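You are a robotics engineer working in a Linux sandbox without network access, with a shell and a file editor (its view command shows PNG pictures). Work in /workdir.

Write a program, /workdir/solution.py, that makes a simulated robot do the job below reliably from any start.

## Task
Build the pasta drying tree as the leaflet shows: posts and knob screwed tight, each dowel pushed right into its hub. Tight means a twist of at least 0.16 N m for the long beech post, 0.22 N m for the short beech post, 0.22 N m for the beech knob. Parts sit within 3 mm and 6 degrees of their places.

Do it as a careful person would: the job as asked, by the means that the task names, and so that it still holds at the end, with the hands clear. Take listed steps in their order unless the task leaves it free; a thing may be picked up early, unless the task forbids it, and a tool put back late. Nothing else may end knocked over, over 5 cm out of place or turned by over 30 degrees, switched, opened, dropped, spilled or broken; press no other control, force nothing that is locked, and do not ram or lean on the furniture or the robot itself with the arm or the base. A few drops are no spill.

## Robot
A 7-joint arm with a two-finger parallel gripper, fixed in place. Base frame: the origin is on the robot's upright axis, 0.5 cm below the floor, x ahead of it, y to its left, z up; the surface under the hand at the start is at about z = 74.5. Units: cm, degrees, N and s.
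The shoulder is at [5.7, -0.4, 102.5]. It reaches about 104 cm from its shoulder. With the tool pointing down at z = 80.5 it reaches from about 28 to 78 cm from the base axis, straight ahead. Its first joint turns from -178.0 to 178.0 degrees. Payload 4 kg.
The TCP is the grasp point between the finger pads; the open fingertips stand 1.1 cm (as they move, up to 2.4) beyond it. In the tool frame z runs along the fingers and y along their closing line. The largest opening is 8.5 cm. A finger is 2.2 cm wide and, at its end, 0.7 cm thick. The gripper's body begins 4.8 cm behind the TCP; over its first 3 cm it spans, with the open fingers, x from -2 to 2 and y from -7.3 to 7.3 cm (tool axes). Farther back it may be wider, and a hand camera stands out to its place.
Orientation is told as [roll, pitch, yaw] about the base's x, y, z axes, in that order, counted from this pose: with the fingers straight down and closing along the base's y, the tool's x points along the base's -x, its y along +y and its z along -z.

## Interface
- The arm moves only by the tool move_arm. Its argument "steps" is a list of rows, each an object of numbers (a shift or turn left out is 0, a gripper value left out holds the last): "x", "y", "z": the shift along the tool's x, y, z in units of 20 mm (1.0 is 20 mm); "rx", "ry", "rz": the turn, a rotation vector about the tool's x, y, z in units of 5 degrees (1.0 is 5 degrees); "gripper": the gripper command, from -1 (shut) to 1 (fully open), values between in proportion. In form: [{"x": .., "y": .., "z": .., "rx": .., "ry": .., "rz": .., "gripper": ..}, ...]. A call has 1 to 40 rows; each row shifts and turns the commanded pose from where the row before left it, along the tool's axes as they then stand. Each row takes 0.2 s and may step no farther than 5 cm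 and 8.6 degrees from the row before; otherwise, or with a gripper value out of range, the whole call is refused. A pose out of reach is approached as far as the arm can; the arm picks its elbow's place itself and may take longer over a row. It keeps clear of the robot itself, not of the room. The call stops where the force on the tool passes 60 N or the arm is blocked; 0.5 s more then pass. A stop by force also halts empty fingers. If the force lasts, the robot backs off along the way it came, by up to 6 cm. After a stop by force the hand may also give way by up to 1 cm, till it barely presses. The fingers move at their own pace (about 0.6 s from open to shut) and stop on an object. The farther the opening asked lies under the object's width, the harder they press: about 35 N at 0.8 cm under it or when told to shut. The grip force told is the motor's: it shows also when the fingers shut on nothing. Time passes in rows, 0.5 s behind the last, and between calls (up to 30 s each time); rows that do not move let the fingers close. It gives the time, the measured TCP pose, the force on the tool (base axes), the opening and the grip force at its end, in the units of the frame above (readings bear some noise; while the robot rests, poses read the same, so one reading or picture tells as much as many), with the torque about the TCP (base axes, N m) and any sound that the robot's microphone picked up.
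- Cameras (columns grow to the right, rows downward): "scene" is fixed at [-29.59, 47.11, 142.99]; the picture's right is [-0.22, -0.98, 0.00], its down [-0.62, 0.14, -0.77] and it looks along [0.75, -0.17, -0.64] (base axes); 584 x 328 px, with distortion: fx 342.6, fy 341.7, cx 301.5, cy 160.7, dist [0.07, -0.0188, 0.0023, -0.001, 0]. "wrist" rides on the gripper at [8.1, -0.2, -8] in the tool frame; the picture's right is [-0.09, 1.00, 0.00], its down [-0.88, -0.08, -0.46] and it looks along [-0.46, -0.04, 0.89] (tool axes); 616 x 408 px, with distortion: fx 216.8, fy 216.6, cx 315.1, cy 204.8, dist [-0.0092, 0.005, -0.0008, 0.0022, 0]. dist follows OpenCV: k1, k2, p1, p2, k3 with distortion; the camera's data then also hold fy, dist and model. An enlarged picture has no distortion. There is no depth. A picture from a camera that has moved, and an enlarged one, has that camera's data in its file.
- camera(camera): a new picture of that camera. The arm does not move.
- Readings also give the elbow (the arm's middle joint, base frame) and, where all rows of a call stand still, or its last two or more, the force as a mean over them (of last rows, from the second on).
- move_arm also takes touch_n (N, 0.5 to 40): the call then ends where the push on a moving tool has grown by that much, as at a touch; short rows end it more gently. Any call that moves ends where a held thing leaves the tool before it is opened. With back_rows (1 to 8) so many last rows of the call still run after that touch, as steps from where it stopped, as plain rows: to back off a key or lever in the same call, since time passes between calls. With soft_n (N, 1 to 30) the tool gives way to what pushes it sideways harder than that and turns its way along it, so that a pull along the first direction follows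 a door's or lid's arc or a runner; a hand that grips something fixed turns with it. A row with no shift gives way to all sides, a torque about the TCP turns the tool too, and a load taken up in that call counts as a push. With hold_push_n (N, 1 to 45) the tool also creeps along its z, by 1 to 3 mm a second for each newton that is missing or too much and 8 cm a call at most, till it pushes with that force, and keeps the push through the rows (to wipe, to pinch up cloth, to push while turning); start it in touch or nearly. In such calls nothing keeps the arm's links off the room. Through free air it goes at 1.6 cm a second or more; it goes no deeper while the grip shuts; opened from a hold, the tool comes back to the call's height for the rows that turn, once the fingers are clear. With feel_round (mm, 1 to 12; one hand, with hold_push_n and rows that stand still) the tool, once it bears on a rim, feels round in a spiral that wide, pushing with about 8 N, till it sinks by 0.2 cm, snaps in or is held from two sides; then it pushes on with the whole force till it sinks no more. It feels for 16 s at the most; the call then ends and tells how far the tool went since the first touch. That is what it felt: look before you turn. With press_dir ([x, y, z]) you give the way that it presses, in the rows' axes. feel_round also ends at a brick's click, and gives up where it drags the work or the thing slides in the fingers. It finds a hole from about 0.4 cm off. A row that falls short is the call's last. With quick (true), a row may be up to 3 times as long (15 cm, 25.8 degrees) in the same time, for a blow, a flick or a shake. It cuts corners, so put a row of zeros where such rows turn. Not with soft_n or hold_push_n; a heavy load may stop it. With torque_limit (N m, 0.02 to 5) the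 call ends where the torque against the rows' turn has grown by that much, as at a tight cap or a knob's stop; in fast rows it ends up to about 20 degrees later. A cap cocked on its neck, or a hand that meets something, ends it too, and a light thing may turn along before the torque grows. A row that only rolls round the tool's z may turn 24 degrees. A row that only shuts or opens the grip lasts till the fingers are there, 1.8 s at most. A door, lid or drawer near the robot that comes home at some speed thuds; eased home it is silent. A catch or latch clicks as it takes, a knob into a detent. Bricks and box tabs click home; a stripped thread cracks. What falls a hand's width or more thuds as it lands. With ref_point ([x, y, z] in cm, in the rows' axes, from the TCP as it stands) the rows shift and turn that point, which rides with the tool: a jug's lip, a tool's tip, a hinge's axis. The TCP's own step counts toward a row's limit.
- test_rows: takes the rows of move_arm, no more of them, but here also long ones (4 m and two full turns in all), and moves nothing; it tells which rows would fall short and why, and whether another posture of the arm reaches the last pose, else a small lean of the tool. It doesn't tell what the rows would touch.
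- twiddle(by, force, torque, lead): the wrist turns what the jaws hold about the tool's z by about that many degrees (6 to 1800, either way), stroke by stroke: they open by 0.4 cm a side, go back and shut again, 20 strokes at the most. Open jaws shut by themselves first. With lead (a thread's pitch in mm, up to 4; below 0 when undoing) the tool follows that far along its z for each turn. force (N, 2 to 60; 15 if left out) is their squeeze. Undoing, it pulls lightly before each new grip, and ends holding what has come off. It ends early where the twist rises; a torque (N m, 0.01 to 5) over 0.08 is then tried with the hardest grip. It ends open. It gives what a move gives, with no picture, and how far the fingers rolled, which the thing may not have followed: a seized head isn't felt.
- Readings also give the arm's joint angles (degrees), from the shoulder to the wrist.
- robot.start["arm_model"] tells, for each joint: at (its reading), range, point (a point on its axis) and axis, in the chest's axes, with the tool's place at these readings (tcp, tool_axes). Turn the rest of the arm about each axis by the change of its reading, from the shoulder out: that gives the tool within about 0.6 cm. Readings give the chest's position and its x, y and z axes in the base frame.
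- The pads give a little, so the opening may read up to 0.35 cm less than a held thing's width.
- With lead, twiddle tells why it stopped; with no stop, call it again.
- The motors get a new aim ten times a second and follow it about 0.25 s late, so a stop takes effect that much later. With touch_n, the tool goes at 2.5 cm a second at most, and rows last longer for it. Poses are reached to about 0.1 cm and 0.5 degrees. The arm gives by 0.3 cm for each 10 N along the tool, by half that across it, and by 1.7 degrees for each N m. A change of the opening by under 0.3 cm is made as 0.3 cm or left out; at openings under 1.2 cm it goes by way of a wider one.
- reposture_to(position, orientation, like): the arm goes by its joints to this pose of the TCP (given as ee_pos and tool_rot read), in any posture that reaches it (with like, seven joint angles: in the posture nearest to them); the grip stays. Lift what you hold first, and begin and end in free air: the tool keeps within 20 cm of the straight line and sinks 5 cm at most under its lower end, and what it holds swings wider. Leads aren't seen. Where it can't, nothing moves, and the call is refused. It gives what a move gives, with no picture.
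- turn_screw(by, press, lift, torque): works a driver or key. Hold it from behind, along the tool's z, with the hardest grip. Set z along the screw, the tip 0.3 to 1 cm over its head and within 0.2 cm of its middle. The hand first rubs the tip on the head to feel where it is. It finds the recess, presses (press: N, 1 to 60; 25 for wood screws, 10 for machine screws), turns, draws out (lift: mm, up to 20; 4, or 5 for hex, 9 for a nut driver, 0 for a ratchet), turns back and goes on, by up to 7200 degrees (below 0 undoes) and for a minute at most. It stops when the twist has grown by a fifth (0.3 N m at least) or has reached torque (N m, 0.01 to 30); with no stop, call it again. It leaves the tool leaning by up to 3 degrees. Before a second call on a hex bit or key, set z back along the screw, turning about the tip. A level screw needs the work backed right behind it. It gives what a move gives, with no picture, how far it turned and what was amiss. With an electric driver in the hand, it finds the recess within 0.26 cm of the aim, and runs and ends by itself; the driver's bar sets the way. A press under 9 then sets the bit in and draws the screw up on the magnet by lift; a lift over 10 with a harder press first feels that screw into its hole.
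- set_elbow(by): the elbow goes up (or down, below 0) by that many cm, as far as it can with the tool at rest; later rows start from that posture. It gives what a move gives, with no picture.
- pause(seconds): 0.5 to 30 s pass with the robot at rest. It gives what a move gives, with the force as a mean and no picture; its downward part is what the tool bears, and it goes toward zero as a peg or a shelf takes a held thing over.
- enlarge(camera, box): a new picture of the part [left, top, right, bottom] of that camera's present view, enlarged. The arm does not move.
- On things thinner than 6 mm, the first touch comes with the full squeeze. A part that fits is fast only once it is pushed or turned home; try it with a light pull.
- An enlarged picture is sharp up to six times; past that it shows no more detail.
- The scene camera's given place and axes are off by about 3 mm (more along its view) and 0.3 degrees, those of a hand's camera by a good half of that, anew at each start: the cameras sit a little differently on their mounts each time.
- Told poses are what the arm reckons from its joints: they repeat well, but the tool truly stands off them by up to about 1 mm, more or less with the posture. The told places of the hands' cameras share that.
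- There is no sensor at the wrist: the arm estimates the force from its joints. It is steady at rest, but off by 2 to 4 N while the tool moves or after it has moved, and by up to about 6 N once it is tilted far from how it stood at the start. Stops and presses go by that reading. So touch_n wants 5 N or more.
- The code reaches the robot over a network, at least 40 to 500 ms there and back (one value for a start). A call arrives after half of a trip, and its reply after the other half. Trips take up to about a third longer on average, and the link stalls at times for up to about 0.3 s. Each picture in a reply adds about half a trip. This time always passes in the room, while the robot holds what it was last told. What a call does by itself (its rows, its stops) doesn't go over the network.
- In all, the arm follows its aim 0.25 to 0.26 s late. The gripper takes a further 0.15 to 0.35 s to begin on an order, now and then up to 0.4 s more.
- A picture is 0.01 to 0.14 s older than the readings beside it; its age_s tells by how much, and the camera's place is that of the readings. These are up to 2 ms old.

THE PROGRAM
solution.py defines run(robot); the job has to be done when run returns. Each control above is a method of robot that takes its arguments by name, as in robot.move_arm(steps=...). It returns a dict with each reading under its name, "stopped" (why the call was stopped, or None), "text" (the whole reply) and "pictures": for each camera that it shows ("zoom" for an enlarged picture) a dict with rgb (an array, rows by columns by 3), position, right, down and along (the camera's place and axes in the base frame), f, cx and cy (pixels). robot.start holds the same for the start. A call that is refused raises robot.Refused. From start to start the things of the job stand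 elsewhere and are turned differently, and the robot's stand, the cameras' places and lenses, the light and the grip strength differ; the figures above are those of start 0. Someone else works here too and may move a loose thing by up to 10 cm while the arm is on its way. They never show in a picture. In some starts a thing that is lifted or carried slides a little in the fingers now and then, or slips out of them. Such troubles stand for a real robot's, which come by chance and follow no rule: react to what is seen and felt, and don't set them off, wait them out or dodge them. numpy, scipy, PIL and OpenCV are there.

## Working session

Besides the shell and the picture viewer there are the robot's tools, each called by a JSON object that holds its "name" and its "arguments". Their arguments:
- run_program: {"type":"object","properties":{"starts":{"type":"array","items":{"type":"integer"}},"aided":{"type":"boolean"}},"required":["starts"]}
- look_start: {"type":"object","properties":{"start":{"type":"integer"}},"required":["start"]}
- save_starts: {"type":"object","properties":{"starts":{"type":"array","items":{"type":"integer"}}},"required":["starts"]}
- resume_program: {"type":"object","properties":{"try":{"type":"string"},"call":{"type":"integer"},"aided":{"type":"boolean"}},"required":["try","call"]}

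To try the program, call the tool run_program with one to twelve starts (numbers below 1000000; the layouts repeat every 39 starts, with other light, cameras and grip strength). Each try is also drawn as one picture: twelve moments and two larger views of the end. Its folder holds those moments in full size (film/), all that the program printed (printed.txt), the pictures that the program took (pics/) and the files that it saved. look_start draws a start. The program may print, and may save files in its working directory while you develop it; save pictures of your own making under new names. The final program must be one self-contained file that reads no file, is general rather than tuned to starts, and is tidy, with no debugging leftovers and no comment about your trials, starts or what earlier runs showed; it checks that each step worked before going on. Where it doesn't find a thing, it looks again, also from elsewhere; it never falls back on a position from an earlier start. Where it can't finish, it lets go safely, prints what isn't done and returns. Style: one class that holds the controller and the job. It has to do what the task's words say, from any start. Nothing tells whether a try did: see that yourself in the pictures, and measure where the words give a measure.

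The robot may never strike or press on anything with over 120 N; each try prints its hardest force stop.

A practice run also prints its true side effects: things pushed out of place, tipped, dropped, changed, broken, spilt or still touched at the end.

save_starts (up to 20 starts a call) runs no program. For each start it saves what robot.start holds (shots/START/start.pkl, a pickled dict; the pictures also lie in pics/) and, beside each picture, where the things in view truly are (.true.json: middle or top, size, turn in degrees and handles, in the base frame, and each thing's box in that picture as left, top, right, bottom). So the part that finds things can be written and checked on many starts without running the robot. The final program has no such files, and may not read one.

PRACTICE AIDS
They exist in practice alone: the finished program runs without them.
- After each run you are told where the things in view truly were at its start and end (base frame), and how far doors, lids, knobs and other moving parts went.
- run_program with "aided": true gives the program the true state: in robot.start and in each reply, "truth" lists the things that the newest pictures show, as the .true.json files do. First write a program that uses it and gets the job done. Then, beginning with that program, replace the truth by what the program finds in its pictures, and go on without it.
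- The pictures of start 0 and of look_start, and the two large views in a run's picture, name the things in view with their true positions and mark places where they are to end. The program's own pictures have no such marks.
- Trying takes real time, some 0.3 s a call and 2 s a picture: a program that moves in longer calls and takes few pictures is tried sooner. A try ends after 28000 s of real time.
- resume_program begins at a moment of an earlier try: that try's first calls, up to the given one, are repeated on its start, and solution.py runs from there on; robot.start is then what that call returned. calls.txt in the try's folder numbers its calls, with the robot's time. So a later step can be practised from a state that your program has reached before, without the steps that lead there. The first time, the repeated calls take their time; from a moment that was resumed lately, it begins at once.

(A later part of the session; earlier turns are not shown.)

```bash
cd /workdir && sed -n 1,480p dev/main.py
```

```text
"""Builds the pasta drying tree.

Every part is a solid of revolution. The hand camera finds the parts by colour in a top-down map
and then places them exactly by fitting their outlines to the colour edges in its pictures.
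Poses are 4 x 4 matrices in the base frame (cm); a part's origin is its foot, its z is its axis.
"""
from contextlib import suppress
from types import SimpleNamespace as Record

import cv2
import numpy as np
from numpy.linalg import inv, norm
from scipy import ndimage
from scipy.spatial.transform import Rotation

X, Y, Z = np.eye(3)
HIDDEN, TABLE, GREY, WOOD, RED, GREEN = range(6)


def post_profile(length):
    return [(0, 1.9), (1.6, 1.9), (2.6, 1.3), (length - 1.4, 1.3), (length - 0.6, 1.7), (length, 1.7)]


def rod_profile(length, radius, chamfer):
    return [(0, radius - chamfer), (chamfer, radius), (length - chamfer, radius), (length, radius - chamfer)]


def shape(colour, profile, stud=0.0, holes=0, thread=0.0, grips=()):
    """A kind of part at nominal size.

    profile: (height, radius) corners. thread: how far the part has to be screwed down.
    grips: (height, the hand's slant from square toward the part's top), the handiest first.
    """
    return Record(colour=colour, profile=np.array([(0, 0), *profile, (profile[-1][0], 0)], float),
                  stud=stud, holes=holes, thread=thread, grips=grips)


SHAPES = {
    "base": shape(GREY, rod_profile(2.2, 8.48, 0.1), stud=1.2),
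    "green hub": shape(GREEN, rod_profile(2.8, 2.94, 0.1), holes=5, grips=[(1.9, 90)]),
    "red hub": shape(RED, rod_profile(2.8, 2.94, 0.1), holes=6, grips=[(1.9, 90)]),
    "long post": shape(WOOD, post_profile(12.5), stud=3.8, thread=0.4,
                       grips=[(12.2, 90), (6.8, 30), (6.8, 22), (6.8, 14)]),
    "short post": shape(WOOD, post_profile(7.5), stud=3.8, thread=0.4,
                        grips=[(7.2, 90), (4.35, 30), (4.35, 22), (4.35, 14)]),
    "long dowel": shape(WOOD, rod_profile(16.5, 0.6, 0.12),
                        grips=[(7, 6), (5.7, 0), (7, 12), (5.7, -6), (9.5, 16), (9.5, 22)]),
    "short dowel": shape(WOOD, rod_profile(11.5, 0.6, 0.12), grips=[(6.9, 10), (6.9, 6), (6.9, 16), (6.9, 22)]),
    "knob": shape(WOOD, [(0, 1.4), (1.35, 1.4), (2.15, 1.95), (2.95, 2.1), (3.85, 1.75), (4.25, 1.05), (4.35, 0.6)],
                  thread=0.85, grips=[(2.9, 90)]),
}
TRUNK = ("long post", "green hub", "short post", "red hub", "knob")
BRANCHES = (("short dowel", "green hub"), ("long dowel", "red hub"))
HOLE_RADIUS, HOLE_DEPTH, RACK_HEIGHT = 0.7, 1.8, 2.0
THREAD_LEAD, TIGHT, TIGHT_ENOUGH = 1.25, 0.33, 0.26

UPPER_ARM, FOREARM, HAND = 42.08, 31.43, 30.95
REACH = 72.2
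MAP_CELL, MAP_CELLS = 0.3, 450
WIDE_OPEN, GRIP_POINT = 8.5, 1.15
TWIST = 24
ATTEMPTS = 6
OUTLOOKS = ((0, 54), (7, 60), (-7, 46))
CASTS = np.array([(0, 0), (9, 5), (-9, -5), (9, -5), (-9, 5), (0, 10), (0, -10)]) / 100 + (0.01, -0.02)


def new_part(kind, pose):
    return Record(identity=object(), kind=kind, pose=pose, holes=0, dowels={})


def shift(vector):
    vector = np.asarray(vector, float)
    pose = np.tile(np.eye(4), vector.shape[:-1] + (1, 1))
    pose[..., :3, 3] = vector
    return pose


def turn(axis, degrees=1.0):
    vector = np.multiply.outer(np.asarray(degrees, float), axis)
    pose = shift(np.zeros_like(vector))
    matrices = Rotation.from_rotvec(vector.reshape(-1, 3), degrees=True).as_matrix()
    pose[..., :3, :3] = matrices.reshape(vector.shape + (3,))
    return pose


def turning(pose):
    """The rotation vector of a pose, in degrees."""
    return Rotation.from_matrix(pose[..., :3, :3]).as_rotvec(degrees=True)


def apply(pose, points):
    if np.ndim(points) == 1:
        return pose[..., :3, :3] @ points + pose[..., :3, 3]
    return points @ pose[..., :3, :3].swapaxes(-1, -2) + pose[..., None, :3, 3]


def unit(vectors):
    return vectors / np.maximum(norm(vectors, axis=-1, keepdims=True), 1e-9)


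def bearing(vector):
    return np.degrees(np.arctan2(vector[..., 1], vector[..., 0]))


def excess(value, limit):
    return np.maximum(value - limit, 0)


def fingertip(opening):
    """How far the fingertips stand beyond the TCP."""
    return 2.4 - 1.3 * (max(opening, 0) / 8.5) ** 2.4


def gaps(points, cylinders):
    """Signed distances from points to cylinders given as rows of foot, axis, length and radius."""
    foot, axis, length, radius = cylinders[:, :3], cylinders[:, 3:6], cylinders[:, 6], cylinders[:, 7]
    along = points @ axis.T - (foot * axis).sum(1)
    squared = (points ** 2).sum(-1, keepdims=True) - 2 * points @ foot.T + (foot ** 2).sum(1)
    beside = np.sqrt(excess(squared, along ** 2)) - radius
    beyond = np.maximum(-along, along - length)
    return np.hypot(excess(beside, 0), excess(beyond, 0)) + np.minimum(np.maximum(beside, beyond), 0)


def paced(poses_at, pace):
    """Rows along a path (a function of 0..1), at most pace cm each, that start and end gently."""
    fine = np.linspace(0, 1, 30)
    poses = poses_at(fine)
    steps = inv(poses[:-1]) @ poses[1:]
    effort = np.cumsum(np.maximum(norm(steps[:, :3, 3], axis=1) / pace, norm(turning(steps), axis=1) / 7) + 1e-6)
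    count = int(np.ceil(effort[-1])) + 2
    speed = np.minimum(np.minimum(np.arange(1, count + 1), np.arange(count, 0, -1)), 3)
    return poses_at(np.interp(np.cumsum(speed) / speed.sum() * effort[-1], np.r_[0, effort], fine))


class TreeBuilder:
    """The arm's controller, its vision and the job. A step that goes wrong raises RuntimeError."""

    def __init__(self, robot):
        self.robot = robot
        start = robot.start
        points = np.array(start["arm_model"]["point"])
        self.shoulder = np.array(start["chest position"]) + [*points[0, :2], points[1, 2]]
        self.held = self.in_hand = self.swing = None
        self.read(start)
        self.aim = self.tool
        self.lens = start["pictures"]["wrist"]
        self.mount = inv(self.tool) @ self.camera_pose(self.lens)
        self.mount_error = np.eye(4)
        self.neutral = CASTS[0]
        self.dowel_lightness = 1.0
        self.scale = 1.0
        self.table = 74.5
        self.ahead = bearing(self.tool[:3, 3] - self.shoulder)
        self.sector = self.ahead + np.array([-26, 26])
        self.tree = []
        self.loose = []
        self.racks = []
        self.letdowns = []
        self.walls = np.empty((0, 8))
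        self.ground = None

    # ---------------------------------------------------------------- parts

    def profile(self, kind):
        return SHAPES[kind].profile.T * self.scale

    def size(self, kind):
        """Length, radius and stud length."""
        heights, radii = self.profile(kind)
        return heights[-1], radii.max(), SHAPES[kind].stud * self.scale

    def slender(self, kind):
        length, radius, _ = self.size(kind)
        return length > 3 * radius

    def middle(self, part):
        return apply(part.pose, self.size(part.kind)[0] / 2 * Z)

    def mounted(self, kind):
        return next((part for part in self.tree if part.kind == kind), None)

    def top(self, part):
        return apply(part.pose, self.size(part.kind)[0] * Z)

    def girth(self, kind, height):
        heights, radii = self.profile(kind)
        return np.interp(height, heights[1:-1], radii[1:-1], left=0, right=0)

    def cylinders(self, parts):
        rows = []
        for part in parts:
            length, radius, stud = self.size(part.kind)
            rows.append([*part.pose[:3, 3], *part.pose[:3, 2], length, radius])
            if stud:
                rows.append([*apply(part.pose, length * Z), *part.pose[:3, 2], stud, 0.4])
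        return np.reshape(rows, (-1, 8))

    def balls(self, kind):
        """Spheres (centre, radius) along a part's axis that roughly fill it."""
        length, radius, stud = self.size(kind)
        inset = min(radius, length / 2)
        body = np.linspace(inset, length - inset, int(length / 1.2) + 1)
        return np.array([(0, 0, h, radius) for h in body] + [(0, 0, length + h, 0.4) for h in np.arange(0.5, stud)])

    def lying(self, kind, spot, heading, floor):
        """The pose in which a part rests on its side with its middle over spot."""
        heights, radii = self.profile(kind)
        fine = np.linspace(0, heights[-1], 50)
        balance = np.average(fine, weights=self.girth(kind, fine) ** 2)
        tilts = np.radians(np.arange(-15, 15, 0.1))[:, None]
        lifts = (radii * np.cos(tilts) - (heights - balance) * np.sin(tilts)).max(1)
        tilt = tilts[lifts.argmin(), 0]
        level = floor + lifts.min() + (heights[-1] / 2 - balance) * np.sin(tilt)
        return (shift([*spot[:2], level]) @ turn(Z, heading) @ turn(Y, 90 - np.degrees(tilt))
                @ shift(-heights[-1] / 2 * Z))

    def socket(self, hub, hole, out=0.0):
        """The pose of a dowel that is so far short of home in a hole; its x points up."""
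        length, radius, _ = self.size(hub.kind)
        return (hub.pose @ turn(Z, hole * 360 / SHAPES[hub.kind].holes)
                @ shift([radius - HOLE_DEPTH * self.scale + out, 0, length / 2]) @ turn(Y, 90) @ turn(Z, 180))

    # ---------------------------------------------------------------- arm model

    def wrist(self, poses):
        return poses[..., :3, 3] - HAND * poses[..., :3, 2] - self.shoulder

    def joints(self, poses):
        """Joint angles with the elbow straight up."""
        wrist = self.wrist(poses)
        span = norm(wrist, axis=-1)
        elbow = np.arccos(np.clip((span ** 2 - UPPER_ARM ** 2 - FOREARM ** 2) / (2 * UPPER_ARM * FOREARM), -1, 1))
        lift = np.arccos(wrist[..., 2] / span)
        lift -= np.arctan2(FOREARM * np.sin(elbow), UPPER_ARM + FOREARM * np.cos(elbow))
        swing, lift, elbow = bearing(wrist), np.degrees(lift), np.degrees(elbow)
        hand = turn(Y, -lift - elbow) @ turn(Z, -swing) @ poses
        bend = np.degrees(np.arccos(np.clip(hand[..., 2, 2], -1, 1)))
        return np.stack([swing, lift, 0 * lift, elbow, -bearing(hand[..., :3, 2]), bend, bearing(hand[..., 2, :3])], -1)

    def pose_at(self, joints):
        swing, lift, _, elbow, twist, bend, roll = joints.T
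        return (shift(self.shoulder) @ turn(Z, swing) @ turn(Y, lift) @ shift(UPPER_ARM * Z) @ turn(Y, elbow)
                @ shift(FOREARM * Z) @ turn(Z, -twist) @ turn(Y, bend) @ shift(HAND * Z) @ turn(Z, 180 - roll))

    def strain(self, poses):
        """A cost that is small in easy postures and above 1 where the arm cannot follow."""
        span = norm(self.wrist(poses), axis=-1)
        twist, bend, roll = np.moveaxis(np.abs(self.joints(poses))[..., 4:], -1, 0)
        roll_limit = np.interp(span, [58, 70], [180, 166])
        hard = (4 * excess(span, REACH) + excess(26.5, span) + excess(bend, 112) / 2 + excess(8, bend) / 4
                + excess(twist, 125) / 10 + excess(roll, roll_limit) / 2)
        return hard + excess(span, 66) / 60 + excess(25, bend) / 100 + excess(roll, 90) / 400 + roll / 4000

    def within_reach(self, pose):
        """The pose, drawn level toward the shoulder as far as the arm's length demands."""
        wrist = self.wrist(pose)
        allowed = np.sqrt(max(REACH ** 2 - wrist[2] ** 2, 100))
        return shift(-unit(wrist * [1, 1, 0]) * excess(norm(wrist[:2]), allowed)) @ pose

    def hand_balls(self, opening):
        """Spheres (centre, radius) in the tool frame that fill the hand and what it holds."""
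        half, tip = opening / 2, fingertip(opening)
        side = np.array([(0.75, half + 0.35, tip - 0.35, 0.35), (-0.75, half + 0.35, tip - 0.35, 0.35),
                         (0, half + 0.7, tip - 2, 1), (0, half + 1.2, tip - 3.8, 1.3), (0, half + 1.6, tip - 5.5, 1.7),
                         (0, 3.6 + opening / 5, -6.5, 2), (0, 1.5, -7, 2.2), (5.8, 3.3, -15, 2.2)])
        centre = [(0, 0, -h, 3.8) for h in (11, 13, 15, 18, 21, 24)] + [(0, 0, -28, 4.8), (0, 0, -32, 4.8)]
        fittings = [(8.4, 0, -9.8, 2.3), (5.8, 0, -14.5, 2.4), (-4.1, 0, -9.5, 1.4), (-4.1, 0, -11.5, 1.4)]
        balls = np.vstack([side, side * [1, -1, 1, 1], centre, fittings])
        if self.held:
            load = self.balls(self.held.kind)
            balls = np.vstack([balls, np.column_stack([apply(self.in_hand, load[:, :3]), load[:, 3]])])
        return balls

    def clearances(self, poses, opening, ignore=None):
        """For each pose, the hand's distance from each obstacle."""
        parts = [part for part in self.tree + self.loose if part is not ignore]
        fixtures = [[0, 0, self.table - 50, *Z, 50, 300], [*self.shoulder[:2], 0, *Z, self.shoulder[2] + 6, 11]]
        obstacles = np.vstack([self.cylinders(parts), fixtures, self.walls])
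        balls = self.hand_balls(opening)
        return np.array([(gaps(apply(pose, balls[:, :3]), obstacles) - balls[:, 3:]).min(0) for pose in poses])

    def crowding(self, pose, opening, ignore):
        """A cost that is small where the hand has room and above 1 where it would hit something."""
        room = self.clearances([pose], opening, ignore)
        return (6 * excess(0.15, room) + 0.04 * excess(2, room) ** 2).sum()

    # ---------------------------------------------------------------- motion

    def read(self, reply):
        pose = shift(reply["ee_pos"])
        pose[:3, :3] = Rotation.from_euler("xyz", reply["tool_rot"], degrees=True).as_matrix()
        self.place_tool(pose @ turn(Y, 180))
        self.angles = np.array(reply["joint angles"])
        self.opening = reply["gripper_width"]
        return reply

    def place_tool(self, pose):
        self.tool = pose
        if self.held:
            self.held.pose = pose @ self.in_hand

    def command(self, name, **arguments):
        """A control that moves the arm by itself, so that the commanded pose has to be read anew."""
        reply = self.read(getattr(self.robot, name)(**arguments))
        self.aim = self.tool
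        return reply

    def follow(self, poses, **options):
        """Moves through the poses, one row each; tells whether the last was reached without a stop."""
        for first in range(0, len(poses), 40):
            chunk = np.array([self.aim, *poses[first:first + 40]])
            steps = inv(chunk[:-1]) @ chunk[1:]
            rows = np.column_stack([steps[:, :3, 3] / 2, turning(steps) / 5]).tolist()
            reply = self.command("move_arm", steps=[dict(zip(("x", "y", "z", "rx", "ry", "rz"), row)) for row in rows],
                                 **options)
            lost = self.opening < 0.4 or ("left the tool" in reply["text"] and self.held not in self.tree)
            if self.held and lost:
                kind, self.held = self.held.kind, None
                raise RuntimeError(f"the {kind} slipped out of the fingers")
            if reply["stopped"] or "out of reach" in reply["text"]:
                return False
            self.aim = chunk[-1]
        return True

    def glide(self, goal, pace=1.5, **options):
        """Moves in a straight line."""
        start, step = self.aim, inv(self.aim) @ goal
        line = paced(lambda s: start @ shift(np.outer(s, step[:3, 3])) @ turn(turning(step), s), pace)
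        return self.follow(line, **options)

    def trim(self, goal):
        """Takes out what the measured pose still lacks of a goal close by."""
        self.aim = self.tool
        self.glide(goal, 0.5)

    def route(self, goal):
        """Rows to the goal that keep clear of everything known, going over or round it where needed."""
        def legs(stops, pace):
            joints = [self.joints(pose) for pose in stops]
            for angles, near in zip(joints, (self.angles, joints[0], joints[3])):
                angles[6] += 360 * np.round((near[6] - angles[6]) / 360)
            for angles in joints[1:3]:
                angles[5] = min(angles[5], 110)
            return np.concatenate([paced(lambda s: self.pose_at(a + np.outer(s, b - a)), pace)
                                   for a, b in zip(joints, joints[1:]) if np.abs(b - a).max() > 0.2] + [[goal]])

        wanted = np.minimum(self.clearances([self.aim, goal], self.opening).min(0), 2.5) - 0.2
        low, high = max(self.aim[2, 3], goal[2, 3]), self.table + 46
        chance = np.random.default_rng(0)
        best = (np.inf, None)
        for trial in range(80):
            ends = [self.aim, goal]
            if trial:
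                level = min(low + 4 * (trial - 1), high) if trial < 10 else low + chance.random() * (high - low)
                spread = 0 if trial < 10 else 7
                ends = [self.within_reach(shift([*chance.normal(0, spread, 2), level - end[2, 3]]) @ end)
                        for end in ends]
            stops = [self.aim, *ends, goal]
            lack = excess(wanted, self.clearances(legs(stops, 2.0), self.opening)).max()
            best = min(best, (lack, stops), key=lambda option: option[0])
            if lack < 0.01 * trial + 0.01:
                break
        if best[0] > 1.8:
            raise RuntimeError("there is no clear way for the arm")
        return legs(best[1], 3.5)

    def travel(self, goal):
        if abs(self.angles[2]) > 35 and abs(self.angles[6]) < 130:
            self.command("set_elbow", by=20)
        if not self.follow(self.route(self.within_reach(goal))):
            raise RuntimeError("the arm was stopped on its way")
        drift = inv(self.aim) @ self.tool
        self.aim = self.aim @ shift(0.7 * drift[:3, 3]) @ turn(turning(drift), 0.5)

    def grip(self, opening):
        if abs(opening - self.opening) > 0.2:
            self.read(self.robot.move_arm(steps=[{"gripper": float(np.clip(opening / 4.25 - 1, -1, 1))}]))

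    def back_off(self, distance):
        self.glide(self.within_reach(self.aim @ shift(-distance * Z)))

    # ---------------------------------------------------------------- pictures

    @staticmethod
    def camera_pose(picture):
        pose = shift(picture["position"])
        axes = np.column_stack([picture["right"], picture["down"], picture["along"]])
        pose[:3, :3] = Rotation.from_matrix(axes).as_matrix()
        return pose

    def picture(self, centre=None, radius=None):
        """A view from the hand camera with its pixels sorted by colour, enlarged round centre if given."""
        frame = np.array(self.lens["rgb"].shape[1::-1], float)
        half, spot = frame / 2, frame / 2
        if centre is not None:
            ray = apply(inv(self.tool @ self.mount @ self.mount_error), centre)
            span = self.lens["f"] * radius * norm(ray) / ray[2] ** 2
            half = np.clip(span, 20, half)
            spot = np.clip(ray[:2] / ray[2] * self.lens["f"] + [self.lens["cx"], self.lens["cy"]], half, frame - half)
        box = np.clip([spot - half, spot + half], 0, frame).ravel().tolist()
        return self.view(self.robot.enlarge(camera="wrist", box=box)["pictures"]["zoom"])

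    def view(self, picture):
        view = Record(pose=self.camera_pose(picture), f=picture["f"], centre=np.array([picture["cx"], picture["cy"]]),
                      rgb=cv2.GaussianBlur(picture["rgb"].astype(np.float32), (0, 0), 0.7))
        self.place_tool(view.pose @ inv(self.mount))
        view.tint = np.log((view.rgb[..., ::2] + 8) / (view.rgb[..., 1:2] + 8))
        view.hand = self.hand_mask(view)
        self.sort_colours(view)
        return view

    def sort_colours(self, view):
        red, blue = np.moveaxis(view.tint - self.neutral, -1, 0)
        hue, strength = np.degrees(np.arctan2(blue, red)) % 360, np.hypot(red, blue)
        labels = np.select([strength < 0.11, (hue > 75) & (hue < 168), (hue >= 168) & (hue < 255),
                            red > np.where(blue > -0.1, 0.2 - 1.8 * blue, 0.34 - 0.42 * blue)],
                           [GREY, TABLE, GREEN, RED], WOOD)
        colourless = (strength < 0.13) | (strength * view.rgb.max(2) < 12)
        hand = ndimage.binary_opening(view.hand & colourless, iterations=2)
        view.labels = np.where(hand, HIDDEN, labels).astype(np.uint8)

    def hand_mask(self, view):
        """The pixels that may show the fingers or the palm."""
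        half, tip = self.opening / 2, fingertip(self.opening)
        slabs = [[(1.4, half - 0.3, half + 1.1, tip + 0.4), (1.5, half - 0.3, half + 2, tip - 4)],
                 [(2.3, half - 0.3, half + 3.2, tip - 3.4), (2.3, 0.3, 7.3, -7)],
                 [(2.4, -4, 4, -4.8), (3.5, -4, 4, -7.5)]]
        mask = np.zeros(view.rgb.shape[:2], np.uint8)
        for slab in slabs:
            for side in (1, -1):
                corners = np.array([(x, side * y, z) for wide, *ys, z in slab for x in (wide, -wide) for y in ys])
                pixels = self.project(view, apply(self.tool, corners))
                cv2.fillConvexPoly(mask, cv2.convexHull(pixels.astype(np.int32)), 1)
        return mask

    def eye(self, view):
        return (view.pose @ self.mount_error)[:3, 3]

    def project(self, view, points):
        rays = apply(inv(view.pose @ self.mount_error), points)
        return (rays[..., :2] / np.maximum(rays[..., 2:], 0.5) * view.f + view.centre).astype(np.float32)

    def labels_at(self, view, points):
        return cv2.remap(view.labels, self.project(view, points), None, cv2.INTER_NEAREST, borderValue=HIDDEN)

    def colours_at(self, view, points):
        return cv2.remap(view.rgb, self.project(view, points), None, cv2.INTER_LINEAR, borderMode=cv2.BORDER_REPLICATE)

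    # ---------------------------------------------------------------- outline fitting

    def outline(self, part, eye, spacing):
        """Points on a part's visible contour and hole rims, with the directions that lead off its colour."""
        heights, radii = self.profile(part.kind)
        local_eye = apply(inv(part.pose), eye)
        lengths = np.hypot(np.diff(heights), np.diff(radii))
        outward, upward = np.diff(heights) / lengths, -np.diff(radii) / lengths
        facing = outward * radii[1:] - upward * (local_eye[2] - heights[1:])
        limb = np.arccos(np.clip(facing / np.maximum(outward * norm(local_eye[:2]), 1e-6), -1, 1))
        # The contour runs up each face at its limb angle and round each rim to the next face's angle.
        knots = [np.repeat(heights, 2)[1:-1], np.repeat(radii, 2)[1:-1], *np.repeat([limb, outward, upward], 2, 1)]
        runs = np.zeros(len(knots[0]))
        runs[1::2], runs[2::2] = lengths * (np.sin(limb) > 1e-3), radii[1:-1] * np.abs(np.diff(limb))
        marks = np.cumsum(runs + 1e-9)
        stations = np.arange(spacing / 2, marks[-1], spacing) + [[0], [1e-4]]
        height, radius, angle, out, up = (np.tile(np.interp(stations, marks, knot), 2) for knot in knots)
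        angle = angle * np.repeat([1, -1], stations.shape[1]) + np.radians(bearing(local_eye))
        spoke = np.stack([np.cos(angle), np.sin(angle), 0 * angle], -1)
        points, onward = spoke * radius[..., None] + height[..., None] * Z
        normals = unit(np.cross(points - local_eye, onward - points))
        normals *= np.sign((normals * (spoke * out[..., None] + up[..., None] * Z)[0]).sum(1))[:, None]
        probes = (points + 0.06 * normals)[:, None] + unit(points - local_eye)[:, None] * np.arange(-9, 9, 0.3)[:, None]
        free = (norm(probes[..., :2], axis=-1) >= self.girth(part.kind, probes[..., 2])).all(1)
        points, normals = points[free], normals[free]
        for hole in range(part.holes):
            frame = turn(Z, hole * 360 / part.holes) @ shift(heights[-1] / 2 * Z)
            if unit(apply(inv(frame), local_eye) - radii.max() * X)[0] > 0.35:
                angle = np.linspace(0, 2 * np.pi, 48, endpoint=False)
                across, above = HOLE_RADIUS * self.scale * np.array([np.cos(angle), np.sin(angle)])
                rim = apply(frame, np.column_stack([np.sqrt(radii.max() ** 2 - across ** 2), across, above]))
                inward = unit(np.cross(np.roll(rim, -1, 0) - np.roll(rim, 1, 0), rim - local_eye))
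```

```bash
cd /workdir && sed -n 480,900p dev/main.py
```

```text
                inward = unit(np.cross(np.roll(rim, -1, 0) - np.roll(rim, 1, 0), rim - local_eye))
                points, normals = np.vstack([points, rim]), np.vstack([normals, inward])
        points, normals = apply(part.pose, points), normals @ part.pose[:3, :3].T
        seen = self.in_sight(points, eye, part)
        return points[seen], normals[seen]

    def in_sight(self, points, eye, owner):
        """Which points of a part are hidden neither by the tree, by the part in the hand nor by its own stud."""
        others = self.cylinders([part for part in [*self.tree[1:], self.held] if part and part is not owner])
        others = np.vstack([others, self.cylinders([owner])[1:]])
        probes = points[:, None] + unit(eye - points)[:, None] * np.geomspace(0.4, 25, 30)[:, None]
        return (gaps(probes, others) > 0).all((1, 2))

    def edges(self, part, view, reach):
        """Looks up to reach cm to both sides of the outline for the edge of the part's colour."""
        eye = self.eye(view)
        pixel = norm(self.middle(part) - eye) / view.f
        points, normals = self.outline(part, eye, max(1.2 * pixel, self.size(part.kind)[1] / 30, 0.1))
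        if not len(points):
            points, normals = np.array([eye + Z]), np.array([X])
        reach = max(reach, 2 * pixel)
        step = max(pixel / 2, reach / 30, 0.01)
        count = int(reach / step) + 6
        offsets = np.arange(-count, count + 1) * step
        probes = points[:, None] + normals[:, None] * offsets[:, None]
        labels = self.labels_at(view, probes)
        own = labels == SHAPES[part.kind].colour
        window = np.r_[np.full(5, 0.2), np.zeros(6)]
        passage = (ndimage.correlate1d(1.0 * own, window, mode="nearest")
                   * ndimage.correlate1d(1.0 * (~own & (labels != HIDDEN)), window[::-1], mode="nearest"))
        passage = ndimage.maximum_filter1d(passage * (passage > 0.6), 5) * (np.abs(offsets) <= reach)
        colours = self.colours_at(view, probes)
        slope = norm(ndimage.gaussian_filter1d(colours - 0.7 * colours.mean(2, keepdims=True), 1, 1, order=1), axis=2)
        merit = passage * slope / (1 + (offsets / reach) ** 2)
        found = merit.max(1) > 0
        near = np.s_[:, count - 4:count + 5]
        by_hand = cv2.remap(view.hand, self.project(view, probes[near]), None, cv2.INTER_NEAREST).any(1)
        merged = own[near].all(1)
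        return Record(points=points, normals=normals, misses=offsets[merit.argmax(1)], pixel=pixel, found=found,
                      seen=found | (labels[near] != HIDDEN).all(1), merged=merged, unclear=merged | (by_hand & ~found))

    def fit(self, part, views, reach, slack, basis=None, calibrate=False):
        """Moves the part's pose till its outline lies on the edges, and tells how well it then agrees.

        slack holds the expected errors along (cm) and about (degrees) the axes of basis.
        With calibrate, the parts' common scale and the camera's place on its mount are fitted too.
        """
        basis = shift(self.middle(part)) if basis is None else basis
        slack = np.r_[slack, np.multiply(calibrate, [0.05, 0.15, 0.15, 0.25, 0.17, 0.17, 0.17])]
        total = np.zeros(13)

        def leverage(points, normals, frame):
            moments = np.radians(np.cross(points - frame[:3, 3], normals))
            return np.hstack([normals @ frame[:3, :3], moments @ frame[:3, :3]])

        for width in (reach, *np.geomspace(reach, 0.1, 5)):
            rows = []
            for view in views:
                edge = self.edges(part, view, width)
                points, normals = edge.points[edge.found], edge.normals[edge.found]
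                noise = (0.15 * width + 0.4 * edge.pixel) * np.sqrt(max(len(points) / (4 if calibrate else 20), 1))
                rows.append(np.column_stack([
                    leverage(points, normals, basis), (normals * (points - part.pose[:3, 3])).sum(1),
                    -leverage(points, normals, view.pose @ self.mount_error), edge.misses[edge.found],
                    np.tile([noise, max(width / 3, 0.7 * edge.pixel)], (len(points), 1))]))
            rows = np.vstack(rows)
            slopes, (misses, noise, tolerance) = rows[:, :13] * slack, rows[:, 13:].T
            step = np.zeros(13)
            for _ in range(4):
                weights = 1 / (noise * (1 + ((misses - slopes @ step) / tolerance) ** 2)) ** 2
                trust = 1 / (1 + ((total + step) / 2) ** 2)
                step = np.linalg.solve(slopes.T * weights @ slopes + np.diag(trust),
                                       slopes.T * weights @ misses - trust * total)
            total += step
            step = step * slack
            part.pose = basis @ shift(step[:3]) @ turn(step[3:6]) @ inv(basis) @ part.pose
            self.scale *= 1 + step[6]
            self.mount_error = self.mount_error @ shift(step[7:10]) @ turn(step[10:])
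        return self.agreement(part, views)

    def agreement(self, part, views):
        """From 0 to 1, how much of the outline in sight lies on edges; the part's two ends count extra."""
        rows = []
        for view in views:
            edge = self.edges(part, view, 0.15)
            closeness = (edge.found & ~edge.unclear) * np.exp(-(edge.misses / (0.06 + 1.2 * edge.pixel)) ** 2)
            rows.append(np.array([closeness, edge.unclear, edge.normals @ part.pose[:3, 2]])[:, edge.seen])
        sure, unclear, lengthwise = np.hstack(rows)
        if len(sure) < 15:
            return 0.0
        hits = sure + unclear / 2
        at_ends = hits if part is self.held or part in self.tree else sure
        ends = [at_ends[end].mean() for end in (lengthwise > 0.6, lengthwise < -0.6) if end.sum() > 2]
        return 0.75 * hits.mean() + 0.25 * min(ends + [hits.mean()])

    # ---------------------------------------------------------------- finding things

    def chart(self, views):
        """A top-down map of the work area: for each colour, its share of the views of each cell."""
        centre = apply(shift(self.shoulder) @ turn(Z, self.ahead), 50 * X)
        corner = np.r_[centre[:2] - MAP_CELL * MAP_CELLS / 2, self.table + RACK_HEIGHT * self.scale]
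        cells = corner + MAP_CELL * np.dstack([*np.indices((MAP_CELLS,) * 2), np.zeros((MAP_CELLS,) * 2)])
        shares = np.zeros((6, MAP_CELLS, MAP_CELLS), np.float32)
        for view in views:
            steepness = unit(self.eye(view) - cells)[..., 2] ** 6
            shares += (self.labels_at(view, cells) == np.arange(6)[:, None, None]) * steepness
        shares[HIDDEN] = 1e-5
        return Record(cells=cells, shares=shares / shares.sum(0))

    def sightings(self, kind, chart, upright):
        """Poses at which the map shows a patch of the part's colour and shape, the likeliest first."""
        heights, radii = self.profile(kind)
        backdrop = chart.shares[TABLE].copy()
        if self.tree and kind != "base":
            backdrop += chart.shares[GREY] * (gaps(chart.cells, self.cylinders(self.tree[:1]))[..., 0] < 1)
        own = chart.shares[SHAPES[kind].colour]
        half = int((max(heights[-1] / 2, radii.max()) + 3) / MAP_CELL)
        u, v = np.mgrid[-half:half + 1, -half:half + 1] * MAP_CELL
        headings = [0] if upright else np.arange(0, 180, 180 / int(2 * heights[-1] + 4))
        fills, surrounds = [], []
        for angle in np.radians(headings):
            along, across = u * np.cos(angle) + v * np.sin(angle), v * np.cos(angle) - u * np.sin(angle)
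            girth = self.girth(kind, along + heights[-1] / 2)
            body = np.hypot(u, v) < radii.max() if upright else np.abs(across) < girth
            distance = ndimage.distance_transform_edt(~body) * MAP_CELL - radii.max() / 8
            ring = (distance > 0.25) & (distance < 1.2)
            fills.append(cv2.filter2D(own, -1, body / body.sum()))
            surrounds.append(cv2.filter2D(backdrop, -1, ring / ring.sum()))
        scores = np.multiply(fills, surrounds)
        best, way = scores.max(0), scores.argmax(0)
        peaks = np.argwhere((best > 0.25) & (best == ndimage.maximum_filter(best, 9)))
        peaks = sorted(map(tuple, peaks), key=lambda peak: -best[peak])[:30 if "dowel" in kind else 4]
        if upright:
            return [shift([*chart.cells[peak][:2], self.table]) for peak in peaks]
        flips = [0] if not SHAPES[kind].thread else range(0, 360, 180 if self.slender(kind) else 30)
        poses = []
        for peak in peaks:
            floors = [RACK_HEIGHT * self.scale - radii.max()] * ("dowel" in kind)
            if not floors or surrounds[way[peak]][peak] > 0.7:
                floors.append(0)
            poses += [self.lying(kind, chart.cells[peak], headings[way[peak]] + flip, self.table + floor)
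                      for flip in flips for floor in floors]
        return poses

    def finish(self, dowel, views):
        """How light a dowel is beside the table, and how evenly so along its length."""
        line = apply(dowel.pose, np.outer(np.linspace(0.1, 0.9, 40) * self.size(dowel.kind)[0], Z))[None]
        ring = self.middle(dowel) + apply(turn(Z, np.arange(0, 360, 6)), 9 * X)[None]
        looks = []
        for view in views:
            wood = self.colours_at(view, line).sum(2)[self.labels_at(view, line) != HIDDEN]
            table = self.colours_at(view, ring).sum(2)[self.labels_at(view, ring) == TABLE]
            if len(wood) > 20 and len(table) > 3:
                looks.append((np.median(wood) / np.median(table), np.percentile(wood, 15) / np.percentile(wood, 85)))
        lightness, evenness = np.transpose(looks or [(self.dowel_lightness, 1)])
        return np.median(lightness), evenness.max()

    def stud_contrast(self, post, view):
        """How much the line where a post's stud should be stands out from what lies to both sides of it."""
        line = self.top(post) + np.outer(np.linspace(0.3, 0.9, 10) * self.size(post.kind)[2], post.pose[:3, 2])
        aside = unit(np.cross(post.pose[:3, 2], line - self.eye(view)))
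        stud, *sides = self.colours_at(view, np.array([line, line + aside, line - aside]))
        return np.median((norm(stud - sides, axis=2) / (norm(sides, axis=2) + 30)).min(0))

    def likeness(self, part, views):
        """From 0 to 1, whether a post has its stud where it should, and a dowel is not a rack's dark, notched rail."""
        if SHAPES[part.kind].stud:
            return np.interp(np.mean([self.stud_contrast(part, view) for view in views]), [0.03, 0.1], [0.75, 1])
        if "dowel" in part.kind:
            lightness, evenness = self.finish(part, views)
            edges = [self.edges(part, view, 0.15) for view in views]
            fullest = max(edge.seen.mean() for edge in edges)
            touches_wood = all(edge.merged.mean() > 0.03 for edge in edges if edge.seen.mean() > 0.8 * fullest)
            raised = self.middle(part)[2] > self.table + 1.1
            return (np.interp(lightness / self.dowel_lightness, [0.4, 0.9], [0.5, 1])
                    * np.interp(evenness, [0.65, 0.92], [0.5, 1]) * (1 if raised == touches_wood else 0.85))
        return 1.0

    def guesses(self, kind, pose, views):
        """Fits of a part near a pose, each with its merit: resting there, or propped up by something."""
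        resting, propped = new_part(kind, pose), new_part(kind, pose)
        views = sorted(views, key=lambda view: norm(self.eye(view) - self.middle(resting)))[:3]
        merit = self.fit(resting, views, 0.9, [0.5, 0.5, 0.05, 0, 0, 5]) * self.likeness(resting, views)
        yield merit, resting
        if 0.25 < merit < 0.75:
            tilt = 0 if pose[2, 2] > 0.99 else 5
            merit = self.fit(propped, views, 1.2, [0.5, 0.5, 1, tilt, tilt, 5]) * self.likeness(propped, views)
            yield merit - 0.07, propped

    def find_parts(self, chart, views):
        """Finds all the parts that are neither in the tree nor in the hand."""
        known = self.tree + [self.held] * bool(self.held)
        candidates = []
        for kind in list(SHAPES)[1:]:
            if self.missing(kind, known):
                poses = [part.pose for part in self.loose if part.kind == kind]
                for upright in (False,) if "dowel" in kind else (False, True):
                    poses += self.sightings(kind, chart, upright)
                for pose in poses:
                    candidates += [(merit - 0.1 * excess(1.5, self.inland(part)), part)
                                   for merit, part in self.guesses(kind, pose, views)]
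        found = []
        for merit, part in sorted(candidates, key=lambda candidate: 0.2 * self.mistrust(candidate[1]) - candidate[0]):
            core = apply(part.pose, self.balls(part.kind)[:, :3])
            overlap = (gaps(core, self.cylinders(known + found)) < 0.3).any(1).mean()
            plausible = core[:, 2].min() > self.table and norm(self.middle(part) - self.shoulder) < 95
            if merit > 0.55 and overlap < 0.3 and plausible and self.missing(part.kind, known + found):
                found.append(part)
        return found

    def inland(self, part):
        """How far a part is from the table's border."""
        return self.ground.inland[norm(self.ground.cells - self.middle(part), axis=1).argmin()]

    def mistrust(self, part):
        """How often the hand has reached in vain for such a part in this very pose."""
        cosines = np.array([other.pose[:3, 2] @ part.pose[:3, 2] for other in self.letdowns
                            if other.kind == part.kind and norm(self.middle(other) - self.middle(part)) < 1.5])
        return np.sum((cosines if SHAPES[part.kind].thread else np.abs(cosines)) > 0.95)

    @staticmethod
    def missing(kind, parts):
        wanted = {dowel: SHAPES[hub].holes for dowel, hub in BRANCHES}.get(kind, 1)
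        return wanted - sum(part.kind == kind for part in parts)

    def find_base(self, chart, views, calibrate=False):
        before = self.scale, self.mount_error
        for pose in self.sightings("base", chart, True):
            base = new_part("base", pose)
            if self.fit(base, views, 2.0, [1, 1, 0.7 * calibrate, 0, 0, 0], calibrate=calibrate) > 0.65:
                if abs(self.scale - 1) < 0.2:
                    return base
            self.scale, self.mount_error = before
        return None

    def map_room(self, chart):
        """Notes where the table top is and how widely the parts are spread on it; its far borders count as walls."""
        blue = ndimage.binary_opening(chart.shares[TABLE] > 0.5, iterations=3)
        near_blue = ndimage.distance_transform_edt(~blue) * MAP_CELL < 11
        inland = ndimage.distance_transform_edt(near_blue) * MAP_CELL - 11
        self.ground = Record(cells=chart.cells[::5, ::5].reshape(-1, 3), inland=inland[::5, ::5].ravel())
        wood = bearing(chart.cells[(chart.shares[WOOD] > 0.5) & (inland > 3)] - self.shoulder) - self.ahead
        self.sector = self.ahead + np.clip(np.percentile([0, *wood], [6, 94]), [-55, 26], [-26, 55])
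        walls = []
        for heading in self.ahead + np.arange(-70, 70, 2.5):
            ray = apply(shift(self.shoulder) @ turn(Z, heading), np.outer(np.arange(30, 100, 0.5), X))
            index = ((ray - chart.cells[0, 0])[:, :2] / MAP_CELL).T
            depth = ndimage.map_coordinates(inland, index, order=0)
            seen = ndimage.map_coordinates(chart.shares[HIDDEN], index, order=0, cval=1) < 0.5
            beyond = seen & (depth < -1) & (np.maximum.accumulate(depth) > 8)
            if beyond.any():
                walls.append([*ray[beyond.argmax(), :2], 0, *Z, 200, 0])
        self.walls = np.reshape(walls, (-1, 8))

    def lookout(self, heading, distance=54):
        lean = np.degrees(np.arcsin(-self.mount[0, 2])) - 7
        return (shift([*self.shoulder[:2], self.table + 41]) @ turn(Z, heading) @ shift(distance * X)
                @ turn(Y, -lean) @ turn(X, 180))

    def above(self, point, height, spin=0):
        """The tool pointing down over a point, turned by spin from the arm's own direction."""
        return shift(point + height * Z) @ turn(Z, bearing(point - self.shoulder) + spin) @ turn(X, 180)

    def survey(self, offset, distance):
        """Looks over the table from high above and takes stock of the parts."""
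        headings = np.linspace(*self.sector, 5) + offset
        views = []
        for heading in headings[::-1] if bearing(self.aim[:3, 3] - self.shoulder) > self.ahead else headings:
            self.travel(self.lookout(heading, distance))
            views.append(self.picture())
        chart = self.chart(views)
        self.map_room(chart)
        base = self.find_base(chart, views)
        if base and norm(self.top(base) - self.top(self.tree[0])) > 0.7:
            self.shift_tree(self.top(base) - self.top(self.tree[0]))
            # A tree that has been moved may have been turned as well, so its holes have to be found anew.
            for part in self.tree:
                part.holes = 0
        self.loose = self.find_parts(chart, views)
        dowels = [new_part(part.kind, part.pose) for part in self.loose if "dowel" in part.kind]
        self.racks += dowels
        if len(dowels) > 8:
            self.dowel_lightness = np.median([self.finish(dowel, views)[0] for dowel in dowels])

    def shift_tree(self, vector):
        for part in self.tree:
            part.pose = shift(vector * [1, 1, 0]) @ part.pose

    def portrait(self, part):
        length, radius, _ = self.size(part.kind)
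        return self.picture(self.middle(part), np.hypot(length / 2, radius) + 1.5)

    def look_at(self, part, doubt):
        """Measures anew a part whose place is known to within about doubt cm."""
        before, views = part.pose, [self.portrait(part)]
        tilt = 0 if part.pose[2, 2] > 0.99 else 2 * doubt
        fits = []
        for nudge in 3 * doubt * np.array([0 * Z, -Z, X, -X, Y, -Y] if tilt else [0 * Z]):
            part.pose = shift(nudge) @ before
            merit = self.fit(part, views, 0.5 + 1.5 * doubt, [doubt, doubt, doubt / 4, tilt, tilt, 4 * tilt])
            fits.append((merit - 0.05 * nudge.any(), part.pose))
            if merit > 0.85:
                break
        (merit, measured), part.pose = max(fits, key=lambda fit: fit[0]), before
        if merit < 0.5:
            raise RuntimeError(f"the {part.kind} is not where it was")
        if part in self.tree and not tilt:
            self.shift_tree((measured - before)[:3, 3])
        part.pose = measured
        return views

    def genuine(self, part, views):
        """Whether close views bear out what the survey took a loose part for."""
        if "dowel" in part.kind:
            return np.prod(self.finish(part, views)) > 0.5 * self.dowel_lightness
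        return self.agreement(part, views) > 0.6

    def look_at_held(self):
        """Measures how the held part sits in the fingers; a dowel is judged by its ends unless it has slid far."""
        part = self.held
        for whole in (False, True, False) if "dowel" in part.kind else (True,):
            ends = (part.pose[:3, 3], 1.3), (self.top(part), 3)
            views = [self.portrait(part)] if whole else [self.picture(*end) for end in ends]
            if not whole and (views[1].labels == WOOD).mean() > 0.25:
                del views[1]
            fits = []
            for doubt in (1, 5):
                slack = [0.1 * doubt, 0.03, 0.1 * doubt, 0.3, doubt, 0.3]
                fits.append((self.fit(part, views, 0.9 + 0.1 * doubt, slack, self.tool) - 0.02 * doubt, part.pose))
            merit, part.pose = max(fits, key=lambda fit: fit[0])
            if merit > 0.7 and not whole:
                break
        if merit < 0.5:
            raise RuntimeError(f"the {part.kind} sits badly in the fingers")
        self.in_hand = inv(self.tool) @ part.pose

    # ---------------------------------------------------------------- taking and putting down

    def grasp(self, kind, height, slant):
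        """The tool's pose in a part's frame, the width that the fingers meet there, and their opening before."""
        width = 2 * self.girth(kind, height * self.scale)
        pose = shift(height * self.scale * Z) @ turn(Y, -90 - slant) @ shift(-GRIP_POINT * (slant < 90) * Z)
        return Record(pose=pose, width=width, opening=min(width + (1.3 if "dowel" in kind else 2.2), WIDE_OPEN))

    def grasps(self, kind):
        return [self.grasp(kind, *grip) for grip in SHAPES[kind].grips]

    def off_table(self, tools, grasp):
        """The tool poses, drawn back as far as the fingertips need to clear the table or a rack's cross-bar."""
        corners = [(x, y * (grasp.opening / 2 + 0.7), fingertip(grasp.width)) for x in (-1.1, 1.1) for y in (-1, 1)]
        floor = self.table + np.clip(apply(tools, GRIP_POINT * Z)[..., 2] - self.table - grasp.width, 0.15, 0.75)
        lack = excess(floor, apply(tools, np.array(corners))[..., 2].min(-1))
        return tools @ shift(np.multiply.outer(lack / np.minimum(tools[..., 2, 2], -0.3), Z))

    def best_hold(self, poses, grasp, ignore=None):
        """The easiest of all the ways to hold a part that has one of the poses."""
        spins = np.arange(0, 360, 5)
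        tools = np.concatenate([pose @ turn(Z, bearing(pose[2]) + spins) @ grasp.pose for pose in poses])
        raised = self.off_table(tools, grasp)
        shallow = norm((raised - tools)[:, :3, 3], axis=1)
        costs = 2 * tools[:, 2, 1] ** 2 + 0.2 * shallow + 10 * excess(shallow, 1) + self.strain(raised)
        for index in np.argsort(costs)[:60]:
            costs[index] += self.crowding(raised[index], grasp.opening, ignore) - 1000
        best = costs.argmin()
        return Record(cost=costs[best] + 1000, tool=raised[best], pose=poses[best // len(spins)])

    def plan_move(self, part, grasps, goals):
        """The grasp that suits both the part as it lies and a goal, with its tool pose; None if there is none."""
        poses, plans = [part.pose], []
        if not SHAPES[part.kind].thread and part not in self.tree:
            poses.append(part.pose @ shift(self.size(part.kind)[0] * Z) @ turn(X, 180))
        for rank, grasp in enumerate(grasps):
            here, there = self.best_hold(poses, grasp, part), self.best_hold(goals, grasp, part)
            if max(here.cost, there.cost) < 1.5:
                cost = here.cost + there.cost + rank * (0.5 if part.pose[2, 2] > 0.99 else 0.06)
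                plans.append(Record(cost=cost, grasp=grasp, tool=here.tool, pose=here.pose))
        return min(plans, key=lambda plan: plan.cost, default=None)

    def carrying(self, goals):
        """The easiest way to hold the part in the hand at one of the goals."""
        return self.best_hold(goals, Record(pose=inv(self.in_hand), width=self.opening, opening=self.opening + 1))

    def aligned(self, tool, goal):
        """The pose next to tool in which the held part has the foot and the axis of goal."""
        held = tool @ self.in_hand
        swing = turn(np.degrees(np.cross(held[:3, 2], goal[:3, 2])))
        return shift(goal[:3, 3]) @ swing @ shift(-held[:3, 3]) @ tool

    def reach_round(self, part, grasp, tool):
        """Brings the open fingers round a part, making sure on the way that it has stayed in its place."""
        local = inv(part.pose) @ tool
        self.travel(tool @ shift(-8 * Z))
        self.grip(WIDE_OPEN)
        views = self.look_at(part, 0.4)
        if part in self.loose and not self.genuine(part, views):
            raise RuntimeError(f"the {part.kind} looks wrong from close by")
        self.grip(grasp.opening)
        tool = self.off_table(part.pose @ local, grasp)
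        self.trim(tool @ shift(-6 * Z))
        if not self.glide(tool, 0.5, touch_n=10) and norm((self.tool - tool)[:3, 3]) > 0.4:
            raise RuntimeError(f"the fingers met something on their way to the {part.kind}")

    def seize(self, part, plan):
        if not plan:
            raise RuntimeError(f"the {part.kind} is out of the hand's reach")
        part.pose = plan.pose
        self.reach_round(part, plan.grasp, plan.tool)
        self.look_at(part, 0.1)
        self.grip(0)
        if abs(self.opening + 0.1 - plan.grasp.width) > 0.45:
            self.grip(plan.grasp.opening)
            raise RuntimeError(f"the fingers missed the {part.kind}")
        local = inv(self.tool) @ part.pose
        self.in_hand = shift(local[:3, 3] * [1, 0, 1]) @ turn(Y, bearing(local[[2, 0], 2]))
        self.held, self.swing = part, [TWIST, -TWIST]

    def take(self, part, plan):
        self.letdowns.append(new_part(part.kind, part.pose))
        self.seize(part, plan)
        self.letdowns.pop()
        self.loose.remove(part)
```

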